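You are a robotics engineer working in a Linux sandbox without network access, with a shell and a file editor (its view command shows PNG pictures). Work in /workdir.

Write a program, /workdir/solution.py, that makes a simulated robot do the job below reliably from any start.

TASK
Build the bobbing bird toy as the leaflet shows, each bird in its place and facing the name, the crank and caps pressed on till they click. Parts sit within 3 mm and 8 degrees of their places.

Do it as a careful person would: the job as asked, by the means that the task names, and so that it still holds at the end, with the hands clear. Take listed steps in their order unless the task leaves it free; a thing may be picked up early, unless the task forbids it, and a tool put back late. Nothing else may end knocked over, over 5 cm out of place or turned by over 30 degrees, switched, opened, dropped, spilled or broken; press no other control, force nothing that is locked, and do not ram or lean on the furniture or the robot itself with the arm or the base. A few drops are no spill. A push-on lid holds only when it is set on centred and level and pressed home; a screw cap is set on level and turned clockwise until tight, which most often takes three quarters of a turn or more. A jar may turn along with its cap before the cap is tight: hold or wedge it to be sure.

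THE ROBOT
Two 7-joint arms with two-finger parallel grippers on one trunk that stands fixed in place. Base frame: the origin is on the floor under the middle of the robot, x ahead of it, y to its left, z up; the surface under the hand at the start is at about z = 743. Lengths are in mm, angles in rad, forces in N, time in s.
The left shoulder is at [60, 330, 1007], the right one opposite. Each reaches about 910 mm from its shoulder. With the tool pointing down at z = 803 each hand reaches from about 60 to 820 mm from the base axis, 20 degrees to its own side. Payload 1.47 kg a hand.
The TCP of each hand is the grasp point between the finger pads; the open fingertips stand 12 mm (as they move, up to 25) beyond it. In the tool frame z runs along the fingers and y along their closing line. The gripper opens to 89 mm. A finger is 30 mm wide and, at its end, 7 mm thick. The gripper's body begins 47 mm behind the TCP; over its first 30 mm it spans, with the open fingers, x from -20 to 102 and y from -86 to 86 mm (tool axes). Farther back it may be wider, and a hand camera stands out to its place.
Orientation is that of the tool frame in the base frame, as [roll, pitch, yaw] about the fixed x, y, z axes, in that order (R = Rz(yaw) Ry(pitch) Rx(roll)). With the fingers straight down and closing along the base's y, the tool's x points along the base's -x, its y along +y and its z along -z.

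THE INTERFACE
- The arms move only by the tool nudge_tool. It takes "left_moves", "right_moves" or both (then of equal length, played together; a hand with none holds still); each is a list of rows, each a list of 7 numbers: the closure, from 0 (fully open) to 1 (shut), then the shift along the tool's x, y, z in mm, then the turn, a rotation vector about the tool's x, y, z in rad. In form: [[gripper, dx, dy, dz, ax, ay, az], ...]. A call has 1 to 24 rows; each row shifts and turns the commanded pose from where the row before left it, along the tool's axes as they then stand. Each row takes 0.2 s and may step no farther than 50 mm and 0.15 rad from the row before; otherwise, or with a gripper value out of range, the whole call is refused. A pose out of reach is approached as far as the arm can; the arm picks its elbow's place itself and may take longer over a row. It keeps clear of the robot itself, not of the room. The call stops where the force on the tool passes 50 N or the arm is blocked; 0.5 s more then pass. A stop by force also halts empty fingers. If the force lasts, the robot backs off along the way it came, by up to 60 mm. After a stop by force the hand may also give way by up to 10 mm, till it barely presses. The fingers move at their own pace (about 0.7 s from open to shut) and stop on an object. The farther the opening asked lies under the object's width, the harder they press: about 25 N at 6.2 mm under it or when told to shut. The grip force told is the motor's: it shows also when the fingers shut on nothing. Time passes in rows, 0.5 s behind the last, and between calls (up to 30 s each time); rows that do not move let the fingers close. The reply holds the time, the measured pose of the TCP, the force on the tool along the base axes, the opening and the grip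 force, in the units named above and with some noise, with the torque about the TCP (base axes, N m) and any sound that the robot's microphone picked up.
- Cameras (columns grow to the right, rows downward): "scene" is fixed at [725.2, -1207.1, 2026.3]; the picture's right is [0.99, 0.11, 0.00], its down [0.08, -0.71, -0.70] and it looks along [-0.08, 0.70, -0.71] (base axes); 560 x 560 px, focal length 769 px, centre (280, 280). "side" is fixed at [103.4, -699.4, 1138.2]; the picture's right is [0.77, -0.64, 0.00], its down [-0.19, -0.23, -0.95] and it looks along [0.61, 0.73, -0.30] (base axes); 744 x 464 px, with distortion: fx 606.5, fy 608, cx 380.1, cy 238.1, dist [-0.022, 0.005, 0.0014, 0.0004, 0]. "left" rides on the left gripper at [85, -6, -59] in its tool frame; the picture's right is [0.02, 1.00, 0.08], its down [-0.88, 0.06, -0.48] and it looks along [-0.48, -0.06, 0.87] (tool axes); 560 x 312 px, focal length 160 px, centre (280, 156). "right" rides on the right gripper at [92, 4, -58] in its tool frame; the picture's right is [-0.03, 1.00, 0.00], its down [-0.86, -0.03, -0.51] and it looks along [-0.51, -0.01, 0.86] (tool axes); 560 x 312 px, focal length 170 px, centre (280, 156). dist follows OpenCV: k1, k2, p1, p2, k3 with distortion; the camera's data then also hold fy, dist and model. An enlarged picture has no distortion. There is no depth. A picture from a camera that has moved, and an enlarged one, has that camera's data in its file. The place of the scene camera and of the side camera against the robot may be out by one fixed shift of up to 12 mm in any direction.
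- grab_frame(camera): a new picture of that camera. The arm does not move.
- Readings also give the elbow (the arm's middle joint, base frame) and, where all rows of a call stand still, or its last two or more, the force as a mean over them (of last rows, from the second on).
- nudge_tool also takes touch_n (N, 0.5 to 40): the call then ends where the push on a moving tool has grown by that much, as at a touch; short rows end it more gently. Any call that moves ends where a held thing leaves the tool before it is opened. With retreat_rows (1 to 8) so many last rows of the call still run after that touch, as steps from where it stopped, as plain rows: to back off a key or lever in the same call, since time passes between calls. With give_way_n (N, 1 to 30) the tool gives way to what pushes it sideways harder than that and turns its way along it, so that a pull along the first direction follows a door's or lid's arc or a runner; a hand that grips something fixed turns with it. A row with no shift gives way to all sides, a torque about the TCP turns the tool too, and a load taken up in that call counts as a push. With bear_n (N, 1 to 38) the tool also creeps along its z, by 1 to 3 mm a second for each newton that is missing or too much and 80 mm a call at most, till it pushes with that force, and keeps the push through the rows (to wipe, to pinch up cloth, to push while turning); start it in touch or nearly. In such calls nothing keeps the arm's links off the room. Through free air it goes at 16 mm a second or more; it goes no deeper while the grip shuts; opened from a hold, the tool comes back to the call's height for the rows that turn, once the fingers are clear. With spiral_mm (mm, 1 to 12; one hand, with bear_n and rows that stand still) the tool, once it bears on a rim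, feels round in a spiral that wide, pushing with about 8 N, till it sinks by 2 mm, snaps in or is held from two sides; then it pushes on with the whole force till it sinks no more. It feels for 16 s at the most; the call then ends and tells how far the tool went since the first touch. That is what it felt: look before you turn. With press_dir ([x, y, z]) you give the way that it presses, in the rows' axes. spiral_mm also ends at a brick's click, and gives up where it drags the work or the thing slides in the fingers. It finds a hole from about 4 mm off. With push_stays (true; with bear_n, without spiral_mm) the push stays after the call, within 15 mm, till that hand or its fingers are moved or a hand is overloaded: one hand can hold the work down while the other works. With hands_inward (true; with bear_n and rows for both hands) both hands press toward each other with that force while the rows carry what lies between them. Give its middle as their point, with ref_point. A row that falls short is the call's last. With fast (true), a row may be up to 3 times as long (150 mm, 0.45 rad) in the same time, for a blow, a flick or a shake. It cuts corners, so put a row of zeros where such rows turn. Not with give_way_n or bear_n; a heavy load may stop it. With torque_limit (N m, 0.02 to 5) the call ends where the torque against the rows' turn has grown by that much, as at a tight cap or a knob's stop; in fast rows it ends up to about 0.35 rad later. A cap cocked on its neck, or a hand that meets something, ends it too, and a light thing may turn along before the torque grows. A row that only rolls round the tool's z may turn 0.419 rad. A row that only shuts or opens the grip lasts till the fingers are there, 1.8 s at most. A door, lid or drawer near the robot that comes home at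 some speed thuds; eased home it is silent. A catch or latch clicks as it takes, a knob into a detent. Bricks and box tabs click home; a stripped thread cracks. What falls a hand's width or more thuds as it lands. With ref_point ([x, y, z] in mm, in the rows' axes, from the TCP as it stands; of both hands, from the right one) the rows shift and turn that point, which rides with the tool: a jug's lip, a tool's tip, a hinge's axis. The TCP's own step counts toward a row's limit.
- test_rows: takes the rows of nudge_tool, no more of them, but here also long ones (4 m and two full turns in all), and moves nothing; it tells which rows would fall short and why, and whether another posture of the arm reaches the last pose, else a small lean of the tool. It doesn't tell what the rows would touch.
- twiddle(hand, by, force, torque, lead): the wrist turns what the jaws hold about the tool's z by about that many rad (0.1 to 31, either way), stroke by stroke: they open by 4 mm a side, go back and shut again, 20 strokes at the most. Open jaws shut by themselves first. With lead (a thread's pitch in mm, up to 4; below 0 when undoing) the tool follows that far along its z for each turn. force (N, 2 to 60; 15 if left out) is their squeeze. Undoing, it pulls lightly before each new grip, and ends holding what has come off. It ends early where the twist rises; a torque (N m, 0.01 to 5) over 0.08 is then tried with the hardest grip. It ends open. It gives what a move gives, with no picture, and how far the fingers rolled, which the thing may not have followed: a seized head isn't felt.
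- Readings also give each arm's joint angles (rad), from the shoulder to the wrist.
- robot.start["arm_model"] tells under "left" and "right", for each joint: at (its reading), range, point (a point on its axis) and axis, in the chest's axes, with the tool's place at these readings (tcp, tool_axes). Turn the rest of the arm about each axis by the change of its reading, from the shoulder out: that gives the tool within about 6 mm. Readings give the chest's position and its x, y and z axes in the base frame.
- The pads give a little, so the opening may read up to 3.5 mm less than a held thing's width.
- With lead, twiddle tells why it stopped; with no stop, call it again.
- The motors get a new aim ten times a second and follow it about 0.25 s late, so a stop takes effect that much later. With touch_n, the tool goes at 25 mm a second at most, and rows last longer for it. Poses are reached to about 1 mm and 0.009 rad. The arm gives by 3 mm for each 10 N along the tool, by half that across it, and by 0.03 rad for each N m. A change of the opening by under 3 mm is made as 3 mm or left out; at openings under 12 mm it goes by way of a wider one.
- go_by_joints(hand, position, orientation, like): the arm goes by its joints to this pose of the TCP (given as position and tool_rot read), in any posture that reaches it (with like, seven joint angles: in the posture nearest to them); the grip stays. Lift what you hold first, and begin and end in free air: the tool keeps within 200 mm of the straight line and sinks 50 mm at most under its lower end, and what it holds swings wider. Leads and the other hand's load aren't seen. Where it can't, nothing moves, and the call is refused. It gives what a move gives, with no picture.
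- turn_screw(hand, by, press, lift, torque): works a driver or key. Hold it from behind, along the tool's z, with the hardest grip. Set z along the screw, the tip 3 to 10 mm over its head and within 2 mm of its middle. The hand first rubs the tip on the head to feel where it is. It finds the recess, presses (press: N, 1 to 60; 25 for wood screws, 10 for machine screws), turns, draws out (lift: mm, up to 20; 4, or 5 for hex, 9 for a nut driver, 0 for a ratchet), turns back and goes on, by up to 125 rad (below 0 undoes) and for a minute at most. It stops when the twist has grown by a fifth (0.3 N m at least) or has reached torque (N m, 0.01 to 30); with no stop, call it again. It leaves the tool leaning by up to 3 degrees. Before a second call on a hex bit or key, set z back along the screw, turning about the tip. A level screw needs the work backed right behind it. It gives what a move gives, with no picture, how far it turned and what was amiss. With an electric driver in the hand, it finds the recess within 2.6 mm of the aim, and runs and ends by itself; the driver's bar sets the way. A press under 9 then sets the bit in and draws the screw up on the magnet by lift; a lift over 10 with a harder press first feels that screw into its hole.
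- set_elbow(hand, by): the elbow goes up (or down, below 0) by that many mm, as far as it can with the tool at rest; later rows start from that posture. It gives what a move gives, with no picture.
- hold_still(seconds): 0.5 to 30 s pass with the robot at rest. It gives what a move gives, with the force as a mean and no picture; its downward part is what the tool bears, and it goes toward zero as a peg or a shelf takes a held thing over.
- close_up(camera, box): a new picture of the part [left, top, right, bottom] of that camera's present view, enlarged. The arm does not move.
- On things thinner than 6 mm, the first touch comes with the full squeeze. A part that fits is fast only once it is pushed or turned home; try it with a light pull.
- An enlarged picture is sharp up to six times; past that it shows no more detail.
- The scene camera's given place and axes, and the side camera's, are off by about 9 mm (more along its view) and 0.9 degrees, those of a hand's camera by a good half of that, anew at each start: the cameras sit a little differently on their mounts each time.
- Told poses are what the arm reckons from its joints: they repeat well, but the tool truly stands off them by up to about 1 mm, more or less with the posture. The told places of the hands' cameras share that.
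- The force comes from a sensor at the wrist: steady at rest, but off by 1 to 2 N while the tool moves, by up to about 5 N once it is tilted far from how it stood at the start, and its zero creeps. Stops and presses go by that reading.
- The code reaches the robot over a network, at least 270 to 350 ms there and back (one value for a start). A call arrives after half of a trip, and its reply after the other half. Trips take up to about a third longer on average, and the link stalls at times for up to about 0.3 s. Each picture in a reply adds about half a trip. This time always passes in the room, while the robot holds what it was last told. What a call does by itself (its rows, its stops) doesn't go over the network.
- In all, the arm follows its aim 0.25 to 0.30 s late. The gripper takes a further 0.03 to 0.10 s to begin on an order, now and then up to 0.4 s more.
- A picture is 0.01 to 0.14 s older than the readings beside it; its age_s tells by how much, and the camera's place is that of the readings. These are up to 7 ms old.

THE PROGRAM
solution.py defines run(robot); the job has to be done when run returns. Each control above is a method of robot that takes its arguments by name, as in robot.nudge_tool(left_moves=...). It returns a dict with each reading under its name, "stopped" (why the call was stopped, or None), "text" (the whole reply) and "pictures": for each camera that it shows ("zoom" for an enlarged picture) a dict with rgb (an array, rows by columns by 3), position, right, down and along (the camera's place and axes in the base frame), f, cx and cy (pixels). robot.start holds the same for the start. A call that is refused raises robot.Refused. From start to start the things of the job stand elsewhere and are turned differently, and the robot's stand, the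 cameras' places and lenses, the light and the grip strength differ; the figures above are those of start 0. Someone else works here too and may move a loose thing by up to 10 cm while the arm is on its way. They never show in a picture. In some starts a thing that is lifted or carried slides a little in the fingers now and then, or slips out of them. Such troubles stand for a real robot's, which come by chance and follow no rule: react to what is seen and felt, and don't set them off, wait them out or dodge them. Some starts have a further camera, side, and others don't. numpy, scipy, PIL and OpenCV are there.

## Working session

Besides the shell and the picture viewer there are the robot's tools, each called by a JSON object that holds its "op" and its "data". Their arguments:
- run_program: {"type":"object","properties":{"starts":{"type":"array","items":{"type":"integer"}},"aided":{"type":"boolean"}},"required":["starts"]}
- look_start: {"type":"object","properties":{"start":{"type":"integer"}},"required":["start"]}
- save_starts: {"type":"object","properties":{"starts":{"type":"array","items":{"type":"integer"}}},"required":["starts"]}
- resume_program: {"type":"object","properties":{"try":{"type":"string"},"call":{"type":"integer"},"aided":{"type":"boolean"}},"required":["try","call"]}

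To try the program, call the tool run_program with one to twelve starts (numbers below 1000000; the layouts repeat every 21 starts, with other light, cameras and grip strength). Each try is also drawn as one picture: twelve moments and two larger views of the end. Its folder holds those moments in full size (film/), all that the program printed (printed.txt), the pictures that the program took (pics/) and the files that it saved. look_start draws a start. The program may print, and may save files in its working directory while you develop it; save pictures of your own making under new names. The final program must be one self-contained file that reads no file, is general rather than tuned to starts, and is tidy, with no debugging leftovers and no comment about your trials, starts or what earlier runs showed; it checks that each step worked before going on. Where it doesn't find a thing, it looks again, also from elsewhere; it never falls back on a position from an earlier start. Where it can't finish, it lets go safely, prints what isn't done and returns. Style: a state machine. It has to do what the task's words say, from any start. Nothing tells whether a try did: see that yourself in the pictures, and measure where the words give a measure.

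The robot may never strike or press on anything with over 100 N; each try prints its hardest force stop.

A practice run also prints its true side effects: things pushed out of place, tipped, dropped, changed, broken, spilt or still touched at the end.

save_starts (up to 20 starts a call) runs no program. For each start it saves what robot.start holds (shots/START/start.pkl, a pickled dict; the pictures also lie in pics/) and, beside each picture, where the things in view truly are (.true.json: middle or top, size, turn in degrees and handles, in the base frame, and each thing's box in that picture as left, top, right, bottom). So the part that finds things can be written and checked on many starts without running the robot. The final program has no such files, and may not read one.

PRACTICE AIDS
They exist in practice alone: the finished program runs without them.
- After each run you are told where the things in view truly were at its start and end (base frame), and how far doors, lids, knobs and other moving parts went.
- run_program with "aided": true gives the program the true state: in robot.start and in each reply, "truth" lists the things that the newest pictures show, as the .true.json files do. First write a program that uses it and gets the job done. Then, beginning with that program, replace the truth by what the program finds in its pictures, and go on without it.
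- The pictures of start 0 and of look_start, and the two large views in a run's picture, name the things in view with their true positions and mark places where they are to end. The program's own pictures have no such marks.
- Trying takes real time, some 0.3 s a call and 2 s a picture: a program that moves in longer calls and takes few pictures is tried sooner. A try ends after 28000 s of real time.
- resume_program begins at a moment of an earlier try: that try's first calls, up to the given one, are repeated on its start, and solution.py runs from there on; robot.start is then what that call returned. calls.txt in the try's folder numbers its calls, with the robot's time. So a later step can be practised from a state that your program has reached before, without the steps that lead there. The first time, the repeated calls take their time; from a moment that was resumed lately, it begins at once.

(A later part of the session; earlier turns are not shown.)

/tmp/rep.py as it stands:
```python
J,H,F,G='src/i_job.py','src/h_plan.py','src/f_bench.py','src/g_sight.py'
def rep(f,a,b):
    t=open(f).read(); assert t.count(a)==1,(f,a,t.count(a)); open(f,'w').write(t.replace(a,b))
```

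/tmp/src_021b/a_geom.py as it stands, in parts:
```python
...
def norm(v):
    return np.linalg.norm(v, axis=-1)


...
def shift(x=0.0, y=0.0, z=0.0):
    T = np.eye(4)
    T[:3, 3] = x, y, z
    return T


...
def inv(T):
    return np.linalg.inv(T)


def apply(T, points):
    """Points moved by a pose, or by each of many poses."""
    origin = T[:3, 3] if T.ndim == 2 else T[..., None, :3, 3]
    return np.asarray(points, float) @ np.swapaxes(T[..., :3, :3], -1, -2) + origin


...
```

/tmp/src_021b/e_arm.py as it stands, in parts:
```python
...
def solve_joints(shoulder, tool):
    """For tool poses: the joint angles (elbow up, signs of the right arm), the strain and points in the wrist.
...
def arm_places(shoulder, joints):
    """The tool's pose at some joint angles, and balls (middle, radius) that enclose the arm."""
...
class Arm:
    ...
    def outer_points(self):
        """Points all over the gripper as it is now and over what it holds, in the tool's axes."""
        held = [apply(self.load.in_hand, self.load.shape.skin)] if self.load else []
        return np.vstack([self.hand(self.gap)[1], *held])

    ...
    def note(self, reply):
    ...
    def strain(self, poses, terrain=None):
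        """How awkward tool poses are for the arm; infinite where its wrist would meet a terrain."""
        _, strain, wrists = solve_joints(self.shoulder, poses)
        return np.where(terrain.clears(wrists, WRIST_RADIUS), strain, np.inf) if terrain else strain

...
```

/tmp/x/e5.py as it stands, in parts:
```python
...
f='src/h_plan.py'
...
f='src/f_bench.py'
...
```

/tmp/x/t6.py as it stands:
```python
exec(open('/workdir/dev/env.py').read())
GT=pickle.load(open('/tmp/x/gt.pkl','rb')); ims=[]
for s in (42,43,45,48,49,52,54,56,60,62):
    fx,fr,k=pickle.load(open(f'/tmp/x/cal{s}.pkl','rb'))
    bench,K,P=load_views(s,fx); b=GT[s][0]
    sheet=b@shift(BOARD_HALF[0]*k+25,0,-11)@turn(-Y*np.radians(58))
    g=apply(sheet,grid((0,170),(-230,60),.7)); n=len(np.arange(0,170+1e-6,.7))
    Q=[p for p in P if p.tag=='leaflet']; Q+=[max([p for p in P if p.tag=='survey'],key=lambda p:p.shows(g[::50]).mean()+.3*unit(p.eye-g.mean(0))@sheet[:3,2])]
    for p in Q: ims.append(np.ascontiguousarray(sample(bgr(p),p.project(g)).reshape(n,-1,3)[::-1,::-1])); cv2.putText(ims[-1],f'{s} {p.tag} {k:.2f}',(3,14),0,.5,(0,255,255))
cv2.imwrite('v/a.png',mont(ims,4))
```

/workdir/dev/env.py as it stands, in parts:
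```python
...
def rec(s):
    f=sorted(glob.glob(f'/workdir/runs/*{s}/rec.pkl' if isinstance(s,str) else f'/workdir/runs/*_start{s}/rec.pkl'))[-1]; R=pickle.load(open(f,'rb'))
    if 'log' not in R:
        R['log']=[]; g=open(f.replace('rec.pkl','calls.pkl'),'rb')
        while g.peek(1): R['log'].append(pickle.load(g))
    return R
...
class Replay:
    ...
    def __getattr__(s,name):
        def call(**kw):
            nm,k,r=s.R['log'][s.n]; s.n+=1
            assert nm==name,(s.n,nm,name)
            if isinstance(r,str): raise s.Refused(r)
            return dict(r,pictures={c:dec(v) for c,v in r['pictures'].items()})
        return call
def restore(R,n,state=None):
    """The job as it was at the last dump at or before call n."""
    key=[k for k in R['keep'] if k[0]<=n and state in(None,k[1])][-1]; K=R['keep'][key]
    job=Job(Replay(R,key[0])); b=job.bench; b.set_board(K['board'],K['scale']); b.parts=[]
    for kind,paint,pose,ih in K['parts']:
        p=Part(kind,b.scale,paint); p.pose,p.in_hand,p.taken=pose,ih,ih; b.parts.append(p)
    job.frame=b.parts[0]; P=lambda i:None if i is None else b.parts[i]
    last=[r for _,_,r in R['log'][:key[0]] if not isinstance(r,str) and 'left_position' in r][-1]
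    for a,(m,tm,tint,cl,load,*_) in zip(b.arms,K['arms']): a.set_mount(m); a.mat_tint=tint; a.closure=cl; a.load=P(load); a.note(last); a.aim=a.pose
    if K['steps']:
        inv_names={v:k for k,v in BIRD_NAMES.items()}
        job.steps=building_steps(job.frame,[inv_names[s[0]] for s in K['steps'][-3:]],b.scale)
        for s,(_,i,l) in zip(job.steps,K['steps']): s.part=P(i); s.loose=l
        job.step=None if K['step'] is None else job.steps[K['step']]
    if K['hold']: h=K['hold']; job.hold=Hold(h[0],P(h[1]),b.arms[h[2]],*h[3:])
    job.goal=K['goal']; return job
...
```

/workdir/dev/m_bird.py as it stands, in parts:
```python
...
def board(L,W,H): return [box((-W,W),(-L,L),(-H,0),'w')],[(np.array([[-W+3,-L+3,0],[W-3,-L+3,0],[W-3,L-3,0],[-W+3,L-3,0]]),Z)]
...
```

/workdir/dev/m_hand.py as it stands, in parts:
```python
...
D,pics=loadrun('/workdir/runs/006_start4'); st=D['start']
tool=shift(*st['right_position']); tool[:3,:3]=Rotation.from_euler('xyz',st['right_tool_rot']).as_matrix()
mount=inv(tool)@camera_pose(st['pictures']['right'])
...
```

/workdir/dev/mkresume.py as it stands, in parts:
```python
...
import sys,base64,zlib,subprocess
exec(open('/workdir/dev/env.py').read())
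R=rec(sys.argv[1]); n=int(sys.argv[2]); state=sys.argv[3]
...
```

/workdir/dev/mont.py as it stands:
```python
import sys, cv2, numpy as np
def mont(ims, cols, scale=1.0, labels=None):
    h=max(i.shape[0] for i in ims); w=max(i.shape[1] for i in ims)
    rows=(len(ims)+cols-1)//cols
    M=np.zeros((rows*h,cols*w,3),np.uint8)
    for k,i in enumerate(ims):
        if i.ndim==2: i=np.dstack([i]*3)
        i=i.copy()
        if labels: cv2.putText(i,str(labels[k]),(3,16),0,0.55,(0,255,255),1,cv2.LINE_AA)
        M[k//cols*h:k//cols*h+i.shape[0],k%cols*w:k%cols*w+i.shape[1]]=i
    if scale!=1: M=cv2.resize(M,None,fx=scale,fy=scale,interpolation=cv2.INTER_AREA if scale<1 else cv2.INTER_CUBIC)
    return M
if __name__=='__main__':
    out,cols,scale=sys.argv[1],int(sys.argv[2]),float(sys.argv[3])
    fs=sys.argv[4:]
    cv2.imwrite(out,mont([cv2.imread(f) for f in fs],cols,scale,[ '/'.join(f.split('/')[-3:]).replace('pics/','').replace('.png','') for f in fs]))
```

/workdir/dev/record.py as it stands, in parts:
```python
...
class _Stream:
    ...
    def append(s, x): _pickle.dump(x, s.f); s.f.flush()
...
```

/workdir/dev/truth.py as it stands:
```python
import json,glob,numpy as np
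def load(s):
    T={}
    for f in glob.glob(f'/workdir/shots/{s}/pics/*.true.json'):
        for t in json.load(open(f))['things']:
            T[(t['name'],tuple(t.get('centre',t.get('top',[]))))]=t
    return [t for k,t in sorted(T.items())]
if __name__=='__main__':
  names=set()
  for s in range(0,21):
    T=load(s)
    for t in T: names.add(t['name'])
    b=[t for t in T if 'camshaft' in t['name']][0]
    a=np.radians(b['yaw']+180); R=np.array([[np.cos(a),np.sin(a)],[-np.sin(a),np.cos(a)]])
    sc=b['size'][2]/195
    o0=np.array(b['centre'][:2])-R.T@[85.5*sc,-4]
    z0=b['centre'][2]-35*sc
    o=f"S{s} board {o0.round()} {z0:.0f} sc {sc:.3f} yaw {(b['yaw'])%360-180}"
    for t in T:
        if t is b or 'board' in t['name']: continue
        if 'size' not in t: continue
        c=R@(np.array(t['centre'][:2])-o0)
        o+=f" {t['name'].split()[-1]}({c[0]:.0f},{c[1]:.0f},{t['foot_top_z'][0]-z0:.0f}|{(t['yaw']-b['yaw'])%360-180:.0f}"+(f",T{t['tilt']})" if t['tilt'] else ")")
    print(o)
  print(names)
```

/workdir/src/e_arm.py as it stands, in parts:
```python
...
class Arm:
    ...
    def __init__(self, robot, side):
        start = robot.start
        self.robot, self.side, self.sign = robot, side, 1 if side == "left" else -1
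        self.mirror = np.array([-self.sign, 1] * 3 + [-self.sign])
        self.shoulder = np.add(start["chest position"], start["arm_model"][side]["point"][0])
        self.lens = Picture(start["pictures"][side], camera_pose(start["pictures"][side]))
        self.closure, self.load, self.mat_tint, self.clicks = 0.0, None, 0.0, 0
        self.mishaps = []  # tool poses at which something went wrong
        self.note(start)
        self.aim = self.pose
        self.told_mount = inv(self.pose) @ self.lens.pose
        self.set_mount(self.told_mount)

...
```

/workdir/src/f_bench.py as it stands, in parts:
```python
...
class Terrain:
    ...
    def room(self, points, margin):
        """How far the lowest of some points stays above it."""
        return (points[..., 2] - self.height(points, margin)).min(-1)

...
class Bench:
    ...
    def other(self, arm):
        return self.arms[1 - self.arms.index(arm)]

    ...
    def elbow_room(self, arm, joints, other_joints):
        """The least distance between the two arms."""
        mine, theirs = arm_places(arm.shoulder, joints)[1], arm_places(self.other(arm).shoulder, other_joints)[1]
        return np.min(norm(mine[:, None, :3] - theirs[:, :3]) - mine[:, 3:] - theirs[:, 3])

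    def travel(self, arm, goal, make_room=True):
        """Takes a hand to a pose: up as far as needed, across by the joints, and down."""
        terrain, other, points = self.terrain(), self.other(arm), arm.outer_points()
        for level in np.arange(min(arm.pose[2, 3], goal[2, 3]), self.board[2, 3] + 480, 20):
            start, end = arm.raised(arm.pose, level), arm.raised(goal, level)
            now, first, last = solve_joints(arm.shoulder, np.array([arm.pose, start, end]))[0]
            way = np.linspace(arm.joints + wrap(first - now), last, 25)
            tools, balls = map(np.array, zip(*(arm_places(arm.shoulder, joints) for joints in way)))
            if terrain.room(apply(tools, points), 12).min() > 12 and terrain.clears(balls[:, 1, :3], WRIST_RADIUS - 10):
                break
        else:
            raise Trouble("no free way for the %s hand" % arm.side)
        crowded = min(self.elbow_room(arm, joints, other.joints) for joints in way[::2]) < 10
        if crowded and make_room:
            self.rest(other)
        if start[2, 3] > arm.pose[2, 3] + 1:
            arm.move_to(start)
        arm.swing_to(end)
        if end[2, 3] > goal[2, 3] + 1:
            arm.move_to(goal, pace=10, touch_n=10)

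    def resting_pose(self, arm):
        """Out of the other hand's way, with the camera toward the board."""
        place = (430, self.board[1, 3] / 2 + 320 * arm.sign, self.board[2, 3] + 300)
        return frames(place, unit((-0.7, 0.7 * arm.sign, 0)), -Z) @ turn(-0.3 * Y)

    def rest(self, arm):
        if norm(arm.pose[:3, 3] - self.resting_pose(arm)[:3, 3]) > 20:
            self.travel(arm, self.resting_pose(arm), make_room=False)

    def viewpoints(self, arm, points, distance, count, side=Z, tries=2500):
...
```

```bash
cd /workdir && grep -c "AIM LOST" runs/0{14,15,16,17,21,24}_*/log.txt | grep -v ":0"; grep -h "AIM LOST" runs/0{14,15,16,17,21,24}_*/log.txt; sed -n 625,647p runs/024_start158/log.txt | cut -c1-170; cat > /tmp/t7.py <<'EOF'
import sys; sys.dont_write_bytecode=True
exec(open('/workdir/dev/env.py').read())
R=rec('024_start158')
for n in (438,439,441,443,445,446):
    nm,k,r=R['log'][n-1]; print(n,nm,r if isinstance(r,str) else (r['text'][:330].replace('\n',' / '), r['right_joint angles'],r['right_tool_rot'],r['left_position']))
job=restore(R,444,'CARRY'); a=job.hold.arm; b=job.bench; print(solve_joints(a.shoulder,a.pose)[:2],solve_joints(a.shoulder,shift(0,0,140)@a.pose)[:2],b.elbow_room(a,a.joints,b.other(a).joints)); print(R['start']['arm_model']['right']['range'])
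print({k:v for k,v in R['log'][444][2].items() if k not in('pictures','text')})
EOF
python /tmp/t7.py
```

```text
runs/016_start33/log.txt:1
runs/021_start145/log.txt:1
runs/024_start147/log.txt:1
runs/024_start158/log.txt:4
[421] AIM LOST [ 0.1 -0.2 79.5]
[337] AIM LOST [-6.32 -1.01 -1.48]
[238] AIM LOST [ 0.1 -0.3 13.9]
[231] AIM LOST [ 7.5 11.5  0.1]
[439] AIM LOST [-0.72  8.59  6.68]
[443] AIM LOST [ 0.15 -0.09  6.58]
[445] AIM LOST [  0.   -0.1 139.9]
[423] in hand green bird 0.95 0.07 [-0.72  0.47  0.49] [ 0.41 -0.12 -0.14] 
[423] == SET_DOWN
  [424] 854s nudge r [704.1, -210.2, 913.0] F[-0.6, 0.5, -0.7] gap 20.4  
  [425] 859s go_by r [569.8, 63.4, 915.1] F[-0.5, 0.5, -0.1] gap 20.4  
  [426] 862s nudge r [569.3, 62.8, 854.6] F[-0.6, 0.6, 0.1] gap 20.4 {'touch_n': 10} 
[427] in hand green bird 0.95 0.07 [-0.74  0.42  0.48] [ 0.43 -0.17 -0.14] 
  [428] 868s nudge r [569.4, 63.0, 783.2] F[-0.4, 0.7, 0.5] gap 20.4 {'touch_n': 4} {'stopped': 'stopped in row 19 (right hand): the force on the tool changed by as much 
  [429] 869s nudge r [569.4, 62.9, 783.2] F[-0.5, 0.8, 0.3] gap 20.4  
  [430] 870s nudge r [569.3, 63.0, 783.2] F[-0.6, 0.7, 0.0] gap 30.4  
  [431] 873s nudge r [569.3, 62.6, 853.3] F[-0.6, 0.6, 0.0] gap 30.4  
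[432] refit green bird 0.97 [-0.35 -0.31 -0.  ] [-0.   -0.    0.48]
[432] == PLAN
[432] hold green bird 6.07 False right [ -0.7   -0.71  -0.     0.55  -0.54  -0.64 532.48  96.39 781.98] False
[432] == APPROACH
  [433] 884s nudge r [569.4, 62.7, 853.3] F[-0.6, 0.7, 0.1] gap 83.2  
434 go_by_joints REFUSED it found no way there; nothing moved
  [435] 888s go_by r [535.0, 63.3, 824.6] F[-1.0, 0.3, -0.6] gap 83.2  
436 go_by_joints REFUSED it found no way there; nothing moved
  [437] 890s go_by r [533.0, 73.2, 831.4] F[-1.3, 0.4, -1.0] gap 83.2  
438 go_by_joints REFUSED it found no way there; nothing moved
  [439] 894s nudge r [533.2, 87.8, 845.3] F[-1.4, 0.5, -1.4] gap 83.2  
[439] AIM LOST [-0.72  8.59  6.68]
[440] refit green bird 0.96 [-0.45 -0.19 -0.  ] [-0.   -0.    0.35]
438 go_by_joints it found no way there; nothing moved
439 nudge_tool ('time_s: 894.0 / left_position: [429.9, 294.9, 1053.4] / left_tool_rot: [3.14, 0.312, 2.353] / left_ft_force: [-0.7, 0.3, 0.8] / left_ft_torque: [-0.02, -0.07, -0.01] / left_finger_gap: 83.2 / left_grasp_force: 0.1 / left_joint angles: [-0.065, -0.55, 0.026, 2.374, 0.269, 1.117, 2.218] / left_elbow: [-47.9, 322.0, 1283.9] / right_position: [533.2,', [1.07, 0.838, -0.141, 1.309, -0.696, 1.292, 1.803], [2.855, -0.752, -0.424], [429.9, 294.9, 1053.4])
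441 nudge_tool ('time_s: 898.2 / left_position: [429.9, 294.9, 1053.5] / left_tool_rot: [3.14, 0.312, 2.353] / left_ft_force: [-0.2, 0.2, 0.8] / left_ft_torque: [-0.02, 0.01, -0.04] / left_finger_gap: 83.2 / left_grasp_force: 0.0 / left_joint angles: [-0.065, -0.55, 0.026, 2.374, 0.269, 1.117, 2.218] / left_elbow: [-47.9, 322.0, 1283.9] / right_position: [531.9, ', [1.138, 0.976, -0.209, 1.297, -0.738, 1.204, 2.164], [-3.137, -0.875, -0.773], [429.9, 294.9, 1053.5])
443 nudge_tool ('time_s: 902.2 / left_position: [429.9, 294.9, 1053.5] / left_tool_rot: [3.14, 0.312, 2.353] / left_ft_force: [-0.1, 0.3, 0.7] / left_ft_torque: [-0.03, 0.02, -0.05] / left_finger_gap: 83.2 / left_grasp_force: 0.0 / left_joint angles: [-0.065, -0.55, 0.026, 2.374, 0.269, 1.117, 2.218] / left_elbow: [-47.9, 322.0, 1283.9] / right_position: [531.8, ', [1.148, 0.859, -0.215, 1.319, -0.731, 1.271, 2.096], [-3.138, -0.875, -0.773], [429.9, 294.9, 1053.5])
445 nudge_tool ('time_s: 904.8 / left_position: [429.9, 294.9, 1053.5] / left_tool_rot: [3.14, 0.312, 2.353] / left_ft_force: [0.0, 0.3, 0.6] / left_ft_torque: [-0.03, 0.03, -0.04] / left_finger_gap: 83.2 / left_grasp_force: 0.0 / left_joint angles: [-0.065, -0.55, 0.026, 2.374, 0.269, 1.117, 2.218] / left_elbow: [-47.9, 322.0, 1283.9] / right_position: [531.8, 9', [1.148, 0.859, -0.215, 1.319, -0.731, 1.271, 2.096], [-3.137, -0.875, -0.773], [429.9, 294.9, 1053.5])
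446 go_by_joints ('time_s: 908.3 / left_position: [430.0, 294.8, 1053.5] / left_tool_rot: [3.14, 0.312, 2.353] / left_ft_force: [-0.5, 0.4, 0.6] / left_ft_torque: [-0.06, -0.04, -0.03] / left_finger_gap: 83.2 / left_grasp_force: 0.1 / left_joint angles: [-0.065, -0.55, 0.026, 2.374, 0.269, 1.117, 2.218] / left_elbow: [-47.9, 322.0, 1283.9] / right_position: [705.6,', [0.122, 0.496, 0.024, 1.492, 0.771, 0.969, 1.614], [-3.136, 0.701, -1.864], [430.0, 294.8, 1053.5])
(array([ 1.01,  0.85,  0.  ,  1.31, -0.88,  1.35,  2.15]), np.float64(0.0002947617945079235)) (array([ 1.03,  0.7 ,  0.  ,  1.19, -0.85,  1.53,  1.96]), np.float64(0.1977533722270645)) -11.74105147748
[[-3.05433, 3.05433], [-2.02458, 2.05949], [-3.05433, 3.05433], [-0.05236, 3.15905], [-3.05433, 3.05433], [-1.65806, 3.10669], [-3.05433, 3.05433]]
{'stopped': None, 'time_s': 904.8, 'left_position': [429.9, 294.9, 1053.5], 'left_tool_rot': [3.14, 0.312, 2.353], 'left_ft_force': [0.0, 0.3, 0.6], 'left_ft_torque': [-0.03, 0.03, -0.04], 'left_finger_gap': 83.2, 'left_grasp_force': 0.0, 'left_joint angles': [-0.065, -0.55, 0.026, 2.374, 0.269, 1.117, 2.218], 'left_elbow': [-47.9, 322.0, 1283.9], 'right_position': [531.8, 96.3, 845.5], 'right_tool_rot': [-3.137, -0.875, -0.773], 'right_ft_force': [-1.3, 0.7, -1.2], 'right_ft_torque': [-0.14, -0.22, 0.1], 'right_finger_gap': 73.2, 'right_grasp_force': 27.6, 'right_joint angles': [1.148, 0.859, -0.215, 1.319, -0.731, 1.271, 2.096], 'right_elbow': [174.8, -102.0, 1160.1], 'right hand out of reach, approached as far as the arm can': 'row 1 (row 1: the arm would meet the other arm; short by 28.0 mm and 0.0 rad)', "right joints allow a turn about the tool's z of": [1.047, -5.236], 'chest position': [-0.1, 0.1, 1007.2], 'chest axes': [[1.0, 0.0, 0.0], [0.0, 1.0, 0.0], [0.0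, 0.0, 1.0]]}
```

```bash
cd /workdir && cat > /tmp/t7.py <<'EOF'
import sys; sys.dont_write_bytecode=True
exec(open('/workdir/dev/env.py').read())
runs=[f.split('/')[-2] for f in sorted(glob.glob('/workdir/runs/*/rec.pkl')) if f.split('/')[-2][:3] in('014','015','016','017','021','024')]
for s in runs:
    R=rec(s); n=[k[0] for k in R['keep'] if k[1]=='PLAN'][0]; job=restore(R,n,'PLAN'); b=job.bench; L,Rr=b.arms; m=(999,)
    for n,(nm,k,r) in enumerate(R['log'],1):
        if isinstance(r,str) or 'left_position' not in r: continue
        L.note(r); Rr.note(r); e=b.elbow_room(L,L.joints,Rr.joints); m=min(m,(e,n))
        for key in r:
            if 'out of reach' in key: print(s,n,key[:5],'room %.0f'%e,(L if key[0]=='l' else Rr).pose[:3,3],r[key][:130])
    if m[0]<30: print('   least room',s,m)
EOF
python /tmp/t7.py
```

```text
   least room 014_start30 (np.float64(18.913138835086443), 15)
   least room 014_start35 (np.float64(25.58914390858), 7)
   least room 015_start32 (np.float64(1.1340235598964483), 8)
   least room 015_start36 (np.float64(23.566890566383165), 34)
   least room 015_start38 (np.float64(15.707159623025305), 9)
   least room 015_start39 (np.float64(22.11549130744777), 110)
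   least room 015_start40 (np.float64(-15.584086758211015), 401)
   least room 016_start32 (np.float64(-1.958176341342309), 8)
016_start33 421 right room -26 [631.8 221.4 860.6] row 1 (row 1: the arm would meet the other arm; short by 27.0 mm and 0.0 rad)
   least room 016_start33 (np.float64(-28.266410668935507), 415)
   least room 016_start39 (np.float64(23.10696592432211), 111)
   least room 016_start40 (np.float64(6.546763773754165), 34)
   least room 016_start41 (np.float64(-36.53380079599628), 372)
   least room 017_start84 (np.float64(-7.165653603544655), 220)
   least room 017_start88 (np.float64(24.411428216493064), 35)
   least room 017_start89 (np.float64(-22.771304568876957), 8)
   least room 017_start95 (np.float64(-10.314058358918786), 8)
   least room 017_start99 (np.float64(23.99621767269271), 33)
   least room 021_start129 (np.float64(21.356289846255066), 10)
   least room 021_start137 (np.float64(9.899784377084359), 219)
   least room 021_start140 (np.float64(17.33503363278176), 36)
   least room 021_start141 (np.float64(17.250760379289545), 7)
   least room 021_start145 (np.float64(22.46308777099388), 30)
024_start147 238 right room -41 [566.7 112.4 921.3] row 3 (row 3: the arm would meet the other arm; short by 14.0 mm and 0.0 rad)
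   least room 024_start147 (np.float64(-40.563081139971736), 238)
   least room 024_start152 (np.float64(11.079645790093792), 8)
   least room 024_start155 (np.float64(2.191572786544455), 429)
024_start158 439 right room -17 [533.2  87.8 845.3] row 13 (row 13: the arm would meet the other arm; short by 2.0 mm and 0.052 rad)
024_start158 443 right room -12 [531.8  96.2 845.4] row 6 (row 6: the arm would meet the other arm; short by 6.0 mm and 0.0 rad)
024_start158 445 right room -12 [531.8  96.3 845.5] row 1 (row 1: the arm would meet the other arm; short by 28.0 mm and 0.0 rad)
   least room 024_start158 (np.float64(-16.796661278080236), 439)
   least room 024_start159 (np.float64(21.828271614818206), 226)
```

```bash
cd /workdir && cat > /tmp/t8.py <<'EOF'
import sys; sys.dont_write_bytecode=True
exec(open('/workdir/dev/env.py').read())
C=[]
for s,n in (('016_start33',421),('016_start41',372),('024_start147',238),('024_start158',445),('015_start40',401),('017_start84',220)):
    R=rec(s); job=restore(R,n); b=job.bench; r=R['log'][n-1][2]
    for a in b.arms: a.note(r)
    idle=min(b.arms,key=lambda a:norm((a.pose-b.resting_pose(a))[:3,3])); w=b.other(idle); print(s,idle.side,idle.pose[:3,3],b.board[:3,3])
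    C.append((b,idle,w,[solve_joints(w.shoulder,shift(0,0,h)@w.pose)[0] for h in (0,70,140)]))
for d in [(0,0,0),(0,0,120),(-60,0,120),(0,60,0),(0,80,60),(0,100,80),(-60,60,60),(-60,100,80),(-60,130,100),(60,80,100),(-60,80,0)]:
    o=[]
    for b,idle,w,js in C:
        p=shift(d[0],d[1]*idle.sign,d[2])@b.resting_pose(idle); j,st,_=solve_joints(idle.shoulder,p)
        balls=arm_places(idle.shoulder,j)[1]; y=(apply(inv(b.board),balls[:,:3])[:,1]*idle.sign+balls[:,3]).max()
        o.append('%4.0f (y%.0f s%.1f)'%(min(b.elbow_room(w,q,j) for q in js),y,st))
    print(d,*o)
EOF
python /tmp/t8.py; cat /tmp/new2.txt | sort
```

```text
016_start33 left [ 430.3  281.5 1061.5] [672.95 -77.24 761.37]
016_start41 left [ 429.8  340.2 1054.5] [608.69  40.83 754.4 ]
024_start147 left [ 430.7  284.2 1054.8] [668.8  -71.42 754.45]
024_start158 left [ 429.9  294.9 1053.5] [644.14 -50.52 753.4 ]
015_start40 left [ 430.1  305.6 1043.1] [615.68 -29.03 742.83]
017_start84 left [ 430.   284.3 1055. ] [669.69 -71.53 754.7 ]
(0, 0, 0)  -33 (y536 s0.6)  -36 (y420 s0.5)  -40 (y449 s0.6)  -48 (y518 s0.6)  -78 (y459 s0.5)  -41 (y450 s0.6)
(0, 0, 120)  -35 (y533 s0.6)  -35 (y420 s0.5)  -46 (y451 s0.6)  -20 (y516 s0.6)  -34 (y458 s0.6)  -20 (y452 s0.6)
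(-60, 0, 120)   -7 (y534 s1.2)  -30 (y421 s1.1)  -16 (y447 s1.2)  -27 (y515 s1.2)  -64 (y456 s1.1)  -14 (y448 s1.2)
(0, 60, 0)   14 (y548 s0.5)   21 (y480 s0.3)   15 (y509 s0.5)    5 (y540 s0.5)  -52 (y515 s0.4)   19 (y510 s0.5)
(0, 80, 60)   30 (y568 s0.5)   41 (y500 s0.3)   33 (y529 s0.5)   22 (y560 s0.4)  -25 (y535 s0.4)   39 (y530 s0.5)
(0, 100, 80)   51 (y588 s0.4)   61 (y520 s0.2)   56 (y549 s0.4)   46 (y580 s0.4)   -1 (y555 s0.3)   59 (y550 s0.4)
(-60, 60, 60)   42 (y551 s1.1)   24 (y481 s0.9)   36 (y505 s1.1)   23 (y543 s1.1)  -55 (y516 s1.0)   38 (y505 s1.1)
(-60, 100, 80)   75 (y591 s1.0)   63 (y521 s0.7)   72 (y544 s1.0)   61 (y583 s0.9)  -13 (y556 s0.9)   74 (y545 s1.0)
(-60, 130, 100)  102 (y621 s0.8)   95 (y551 s0.5)   97 (y574 s0.8)   93 (y613 s0.8)   21 (y586 s0.7)  104 (y575 s0.8)
(60, 80, 100)   29 (y566 s0.0)   56 (y499 s0.0)   39 (y533 s0.0)   44 (y556 s0.0)    4 (y534 s0.0)   51 (y534 s0.0)
(-60, 80, 0)   59 (y571 s1.0)   43 (y501 s0.8)   54 (y524 s1.0)   42 (y563 s1.0)  -35 (y536 s1.0)   55 (y525 s1.0)
024_start159 lowest camshaft 0.77 | false red bird 0.59 | leaflet 1.00 wrong 0.00 []
024_start160 lowest green bird 0.72 | false rod 0.58 | leaflet 0.98 wrong 0.00 ['green bird?']
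```

```bash
cd /workdir && ps aux | grep -c "tmp/t[6]"; ls shots | head -30 | tr '\n' ' '; python dev/mont.py /tmp/m.png 4 0.55 $(for s in 0 1 2 3 4 5 6 7 9 11 12 13; do ls shots/$s/pics/*scene.png 2>/dev/null; done)
```

```text
3
0 1 10 11 12 13 14 15 16 17 18 19 2 20 21 22 23 24 25 26 27 28 29 3 30 31 32 33 34 35 
```

View /tmp/m.png

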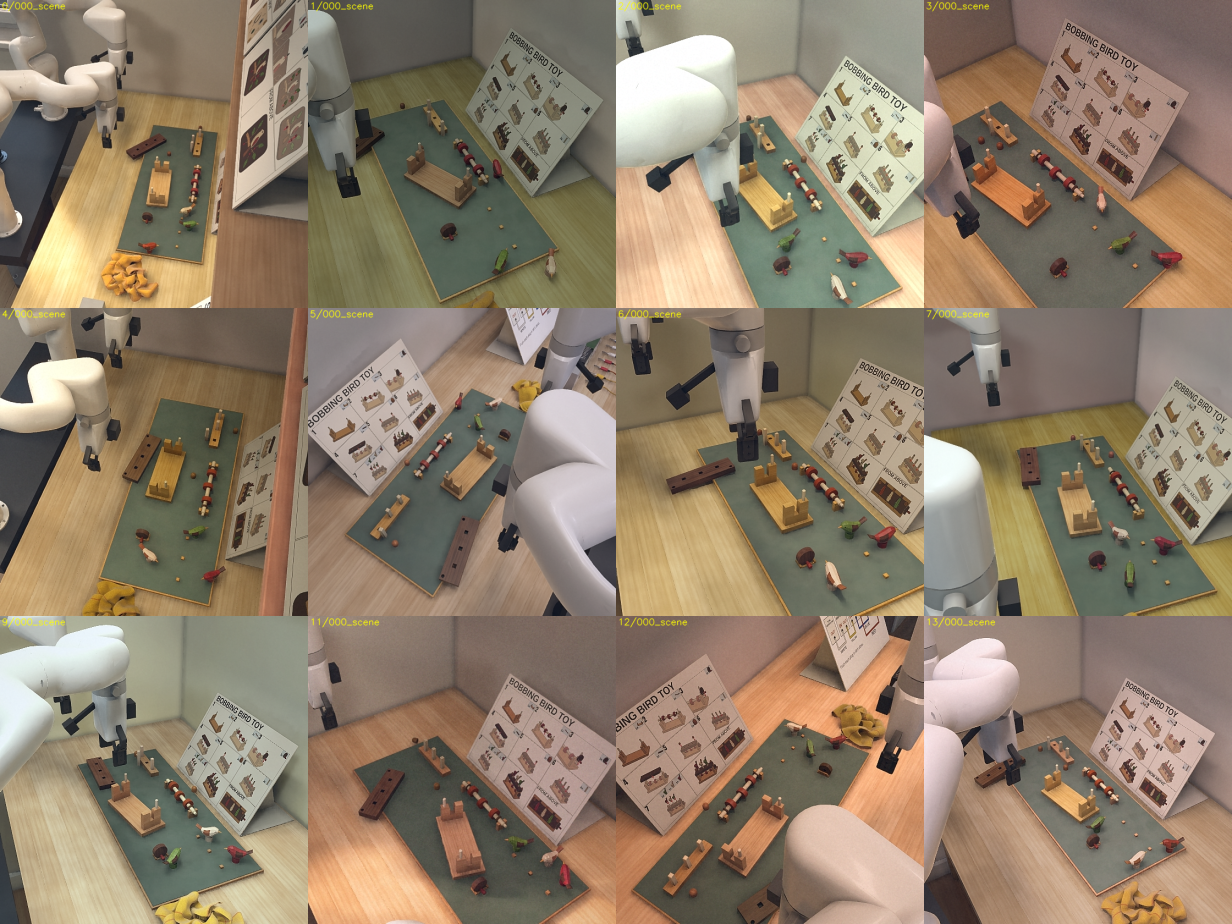

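```bash
cd /workdir && python - <<'EOF'
exec(open('/tmp/rep.py').read())
rep(F,'''        crowded = min(self.elbow_room(arm, joints, other.joints) for joints in way[::2]) < 10
        if crowded and make_room:
            self.rest(other)
''','''        postures = [now, *way[::2], solve_joints(arm.shoulder, goal)[0]]
        if make_room and min(self.elbow_room(arm, joints, other.joints) for joints in postures) < 25:
            self.rest(other, wide=True)
''')
rep(F,'''    def rest(self, arm):
        if norm(arm.pose[:3, 3] - self.resting_pose(arm)[:3, 3]) > 20:
            self.travel(arm, self.resting_pose(arm), make_room=False)
''','''    def rest(self, arm, wide=False):
        """Takes a hand out of the other's way; wide, it goes as far to its side as the room allows."""
        poses = np.array([shift(0, out * arm.sign, out / 2) @ self.resting_pose(arm) for out in range(0, 121, 10)])
        if wide:
            terrain = self.terrain()
            free = (arm.strain(poses, terrain) < 1) & (terrain.room(apply(poses, arm.outer_points()), 25) > 0)
            poses = poses[max(free.sum() - 1, 0):]
            LOG("wide", arm.side, poses[0][:3, 3])
        if norm(poses[:, :3, 3] - arm.pose[:3, 3]).min() > 20:
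            self.travel(arm, poses[0], make_room=False)
''')
EOF
cat > /tmp/t8.py <<'EOF'
import sys; sys.dont_write_bytecode=True
exec(open('/workdir/dev/env.py').read())
def LOG(*a): pass
for s,n in (('016_start33',421),('016_start41',372),('024_start147',238),('024_start158',445),('015_start40',401),('017_start84',220)):
    R=rec(s); job=restore(R,n); b=job.bench; r=R['log'][n-1][2]
    for a in b.arms: a.note(r)
    idle=min(b.arms,key=lambda a:norm((a.pose-b.resting_pose(a))[:3,3])); w=b.other(idle); got={}
    b.travel=lambda a,p,**k: got.update({a:p})
    b.rest(idle,True); b.rest(w,True); j=solve_joints(idle.shoulder,got[idle])[0]
    print(s,(got[idle]-idle.pose)[:3,3],got[w][:3,3],[round(b.elbow_room(w,solve_joints(w.shoulder,shift(0,0,h)@w.pose)[0],j)) for h in (0,70,140)],round(b.elbow_room(w,w.joints,j)))
EOF
python /tmp/t8.py; sleep 480; sort /tmp/new2.txt
```

```text
016_start33 [-0.3  59.88 29.87] [ 430.   -478.62 1121.37] [41, 21, 12] 41
016_start41 [  0.2  120.21  59.9 ] [ 430.   -419.59 1114.4 ] [92, 80, 87] 92
024_start147 [-0.7  90.09 44.65] [ 430.   -475.71 1114.45] [59, 42, 58] 59
024_start158 [ 0.1  59.84 29.9 ] [ 430.   -465.26 1113.4 ] [52, 18, 1] 51
015_start40 [-0.1  79.88 39.73] [ 430.   -454.52 1102.83] [48, 2, -30] 48
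017_start84 [ 0.   89.94 44.7 ] [ 430.   -475.76 1114.7 ] [88, 56, 50] 88
017_start94 lowest camshaft 0.82 | false rod 0.63 | leaflet 0.73 wrong 0.04 []
017_start95 lowest crank 0.82 | false rod 0.73 | leaflet 0.99 wrong 0.00 []
017_start97 lowest camshaft 0.76 | false rod 0.58 | leaflet 0.99 wrong 0.00 []
017_start99 lowest camshaft 0.82 | false red bird 0.61 | leaflet 0.97 wrong 0.00 []
021_start128 lowest white bird 0.81 | false rod 0.60 | leaflet 0.00 wrong 0.00 []
021_start129 lowest camshaft 0.53 | false rod 0.76 | leaflet 1.00 wrong 0.06 ['camshaft?']
021_start132 lowest camshaft 0.52 | false cap 0.65 | leaflet 1.00 wrong 0.01 ['deck?']
021_start136 lowest camshaft 0.81 | false rod 0.51 | leaflet 0.93 wrong 0.00 []
021_start137 lowest rod 0.80 | false cap 0.65 | leaflet 1.00 wrong 0.00 []
021_start140 lowest rod 0.73 | false rod 0.60 | leaflet 0.97 wrong 0.00 []
021_start141 lowest rod 0.81 | false rod 0.55 | leaflet 0.98 wrong 0.00 []
021_start145 lowest camshaft 0.50 | false red bird 0.55 | leaflet 1.00 wrong 0.05 ['camshaft?']
024_start147 lowest green bird 0.80 | false rod 0.60 | leaflet 0.00 wrong 0.00 []
024_start151 lowest green bird 0.81 | false rod 0.55 | leaflet 0.48 wrong 0.00 []
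024_start152 lowest camshaft 0.32 | false rod 0.61 | leaflet 0.15 wrong 0.00 ['camshaft?']
024_start154 lowest camshaft 0.79 | false rod 0.55 | leaflet 0.99 wrong 0.00 []
024_start155 lowest rod 0.75 | false rod 0.69 | leaflet 1.00 wrong 0.11 []
024_start158 lowest camshaft 0.79 | false rod 0.63 | leaflet 0.99 wrong 0.00 []
024_start159 lowest camshaft 0.77 | false red bird 0.59 | leaflet 1.00 wrong 0.00 []
024_start160 lowest green bird 0.72 | false rod 0.58 | leaflet 0.98 wrong 0.00 ['green bird?']
```

```bash
cd /workdir && ls && ls src dev && wc -l src/*.py && grep -n "TINTS" -A10 src/c_parts.py | head -60; ls -la /tmp/new2.txt /tmp/old.txt /tmp/new.txt; ps aux | grep t6 | head
```

```text
dev
pics
runs
shots
solution.py
src
start0
v
dev:
arm0.py
ba.py
build.sh
collect.py
collect2.py
ed.py
env.py
final.py
gremlin.py
m_bird.py
m_frame.py
m_hand.py
m_rest.py
mkresume.py
mont.py
ortho.py
record.py
shapefit.py
show.sh
synth.py
truth.py

src:
a_geom.py
b_shape.py
c_parts.py
d_vision.py
e_arm.py
f_bench.py
g_sight.py
h_plan.py
i_job.py
    91 src/a_geom.py
   153 src/b_shape.py
   145 src/c_parts.py
   226 src/d_vision.py
   260 src/e_arm.py
   212 src/f_bench.py
   288 src/g_sight.py
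   326 src/h_plan.py
   647 src/i_job.py
  2348 total
104:TINTS = {"green": (-0.10, 0.46, 0.07, 0.17), "red": (0.78, 0.06, 0.15, 0.26), "pale": (0.20, 0.10, 0.06, 0.09),
105-         "brown": (0.46, 0.32, 0.11, 0.24), "dark": (0.35, 0.02, 0.09, 0.16), "wood": (0.34, 0.33, 0.10, 0.19)}
106-BIRD_NAMES = {"red": "red bird", "pale": "white bird", "green": "green bird"}
107-
108-
109-def spins(axis, count, about=(0, 0, 0)):
110-    return np.array([turn(axis * 2 * np.pi * k / count, np.asarray(about, float)) for k in range(count)])
111-
112-
113-class Part:
114-    """One part of the kit: its form, the ways it can lie, where it is and where it belongs."""
-rw-r--r-- 1 agent agent 2942 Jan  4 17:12 /tmp/new.txt
-rw-r--r-- 1 agent agent 1984 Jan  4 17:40 /tmp/new2.txt
-rw-r--r-- 1 agent agent 2928 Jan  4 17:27 /tmp/old.txt
agent    18301  0.0  0.0   4320  2636 ?        S    17:41   0:00 grep t6
```

```bash
cd /workdir && cat /tmp/t6.py; cat dev/final.py
```

```text
import sys; sys.dont_write_bytecode=True
exec(open('/workdir/dev/env.py').read())
from multiprocessing import Pool
cv2.setNumThreads(1)
if sys.argv[1]=='old': TINTS.update({"green": (-0.09, 0.40, 0.07, 0.14), "red": (0.74, 0.0, 0.15, 0.18), "pale": (0.20, 0.09, 0.06, 0.08),
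         "brown": (0.45, 0.18, 0.11, 0.15), "dark": (0.35, 0.0, 0.09, 0.11), "wood": (0.34, 0.28, 0.10, 0.15)})
def LOG(*a): pass
_s=sightings
def one(s):
    global sightings
    R=rec(s); ks=[k for k in R['keep'] if isinstance(k,tuple)]
    n=[k[0] for k in ks if k[1]=='PLAN'][0]; m=[k[0] for k in ks if k[1]=='FIND_PARTS'][-1]; job=restore(R,n,'PLAN'); b=job.bench
    ref=[(p.name,apply(p.pose,p.shape.centre),p.pose) for p in b.parts[1:] if p.pose is not None]
    V=views(R,job,8,m); V=[p for k,p in enumerate(V) if k==0 or norm(p.eye-V[k-1].eye)>3]; P=sum(([p for p in V if p.side==sd][-3:] for sd in('left','right')),[])
    for p in b.parts[1:]: p.pose=None
    true,false={},{}
    def sightings(pics,part,*a):
        out=_s(pics,part,*a)
        for sc,q in out:
            c=apply(q,part.shape.centre); d,i=min((norm(c-r[1]),i) for i,r in enumerate(ref) if r[0]==part.name)
            if d<5: true[i]=max(true.get(i,0),sc)
            elif d>20: false[part.name]=max(false.get(part.name,0),sc)
        return out
    def stop(): raise Trouble
    job.look_all_over=stop
    with suppress(Trouble): job.seek(P)
    bad=[p.name+('?' if p.pose is None else '!') for p in b.parts[1:] if p.pose is None or min(norm(apply(p.pose,p.shape.centre)-r[1])+10*norm(rotvec(inv(r[2])@nearest_twin(p,p.pose,r[2]))) for r in ref if r[0]==p.name)>5]
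    sheet=b.board@shift(BOARD_HALF[0]*b.scale+25,0,-BOARD_THICKNESS)@turn(-Y*np.radians(58))
    rd=sorted((read_bird_order(p,sheet) for p in P),key=lambda r:-r[0]); want=tuple(st.name for st in job.steps[-3:])
    ok=[r[0] for r in rd if r[1] and tuple(BIRD_NAMES[x] for x in r[1])==want]; no=[r[0] for r in rd if r[1] and tuple(BIRD_NAMES[x] for x in r[1])!=want]
    i=min(true,key=true.get); f=max(false,key=false.get)
    print(s,'lowest %s %.2f'%(ref[i][0],true[i]),'| false %s %.2f'%(f,false[f]),'| leaflet %.2f wrong %.2f'%(max(ok+[0]),max(no+[0])),bad,flush=True)
runs=[f.split('/')[-2] for f in sorted(glob.glob('/workdir/runs/*/rec.pkl')) if f.split('/')[-2][:3] not in('019','020','022','023')]
runs=list({r[3:]:r for r in runs}.values())
runs=runs[::-1][:36]
with Pool(2) as P: P.map(one,runs,1)
import glob,re,ast
text=''.join(open(f).read() for f in sorted(glob.glob('/workdir/src/*.py')))
text=''.join(l for l in text.splitlines(True) if not re.match(r'\s*(LOG|SHOW|DUMP)\(',l))
text=re.sub(r'\n+(# -{20,})',r'\n\n\n\1',text)
text=re.sub(r'\n{4,}','\n\n\n',text).rstrip()+'\n'
tree=ast.parse(text)
assert not re.search(r'\b(LOG|SHOW|DUMP|TEST|_REC|_tb|open)\(',text)
for k,l in enumerate(text.splitlines(),1):
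    if len(l)>120 or l!=l.rstrip(): print('line',k,l)
words=re.findall(r'[A-Za-z_]\w*',text)
names={n.name for n in ast.walk(tree) if isinstance(n,(ast.FunctionDef,ast.ClassDef))}|{n.id for n in ast.walk(tree) if isinstance(n,ast.Name) and isinstance(n.ctx,ast.Store)}|{n.attr for n in ast.walk(tree) if isinstance(n,ast.Attribute) and isinstance(n.ctx,ast.Store)}
loads={n.id for n in ast.walk(tree) if isinstance(n,ast.Name) and isinstance(n.ctx,ast.Load)}|{n.attr for n in ast.walk(tree) if isinstance(n,ast.Attribute) and isinstance(n.ctx,ast.Load)}
print('never read:',sorted(n for n in names-loads if n.upper() not in loads))
for f in ast.walk(tree):
    if isinstance(f,ast.FunctionDef):
        st={n.id for n in ast.walk(f) if isinstance(n,ast.Name) and isinstance(n.ctx,ast.Store)}|{a.arg for a in f.args.args}; ld={n.id for n in ast.walk(f) if isinstance(n,ast.Name) and isinstance(n.ctx,ast.Load)}
        if st-ld-{'_','self'}: print('unused in',f.name,st-ld-{'_','self'})
open('/workdir/solution.py','w').write(text); print(len(text.splitlines()),'lines')
```

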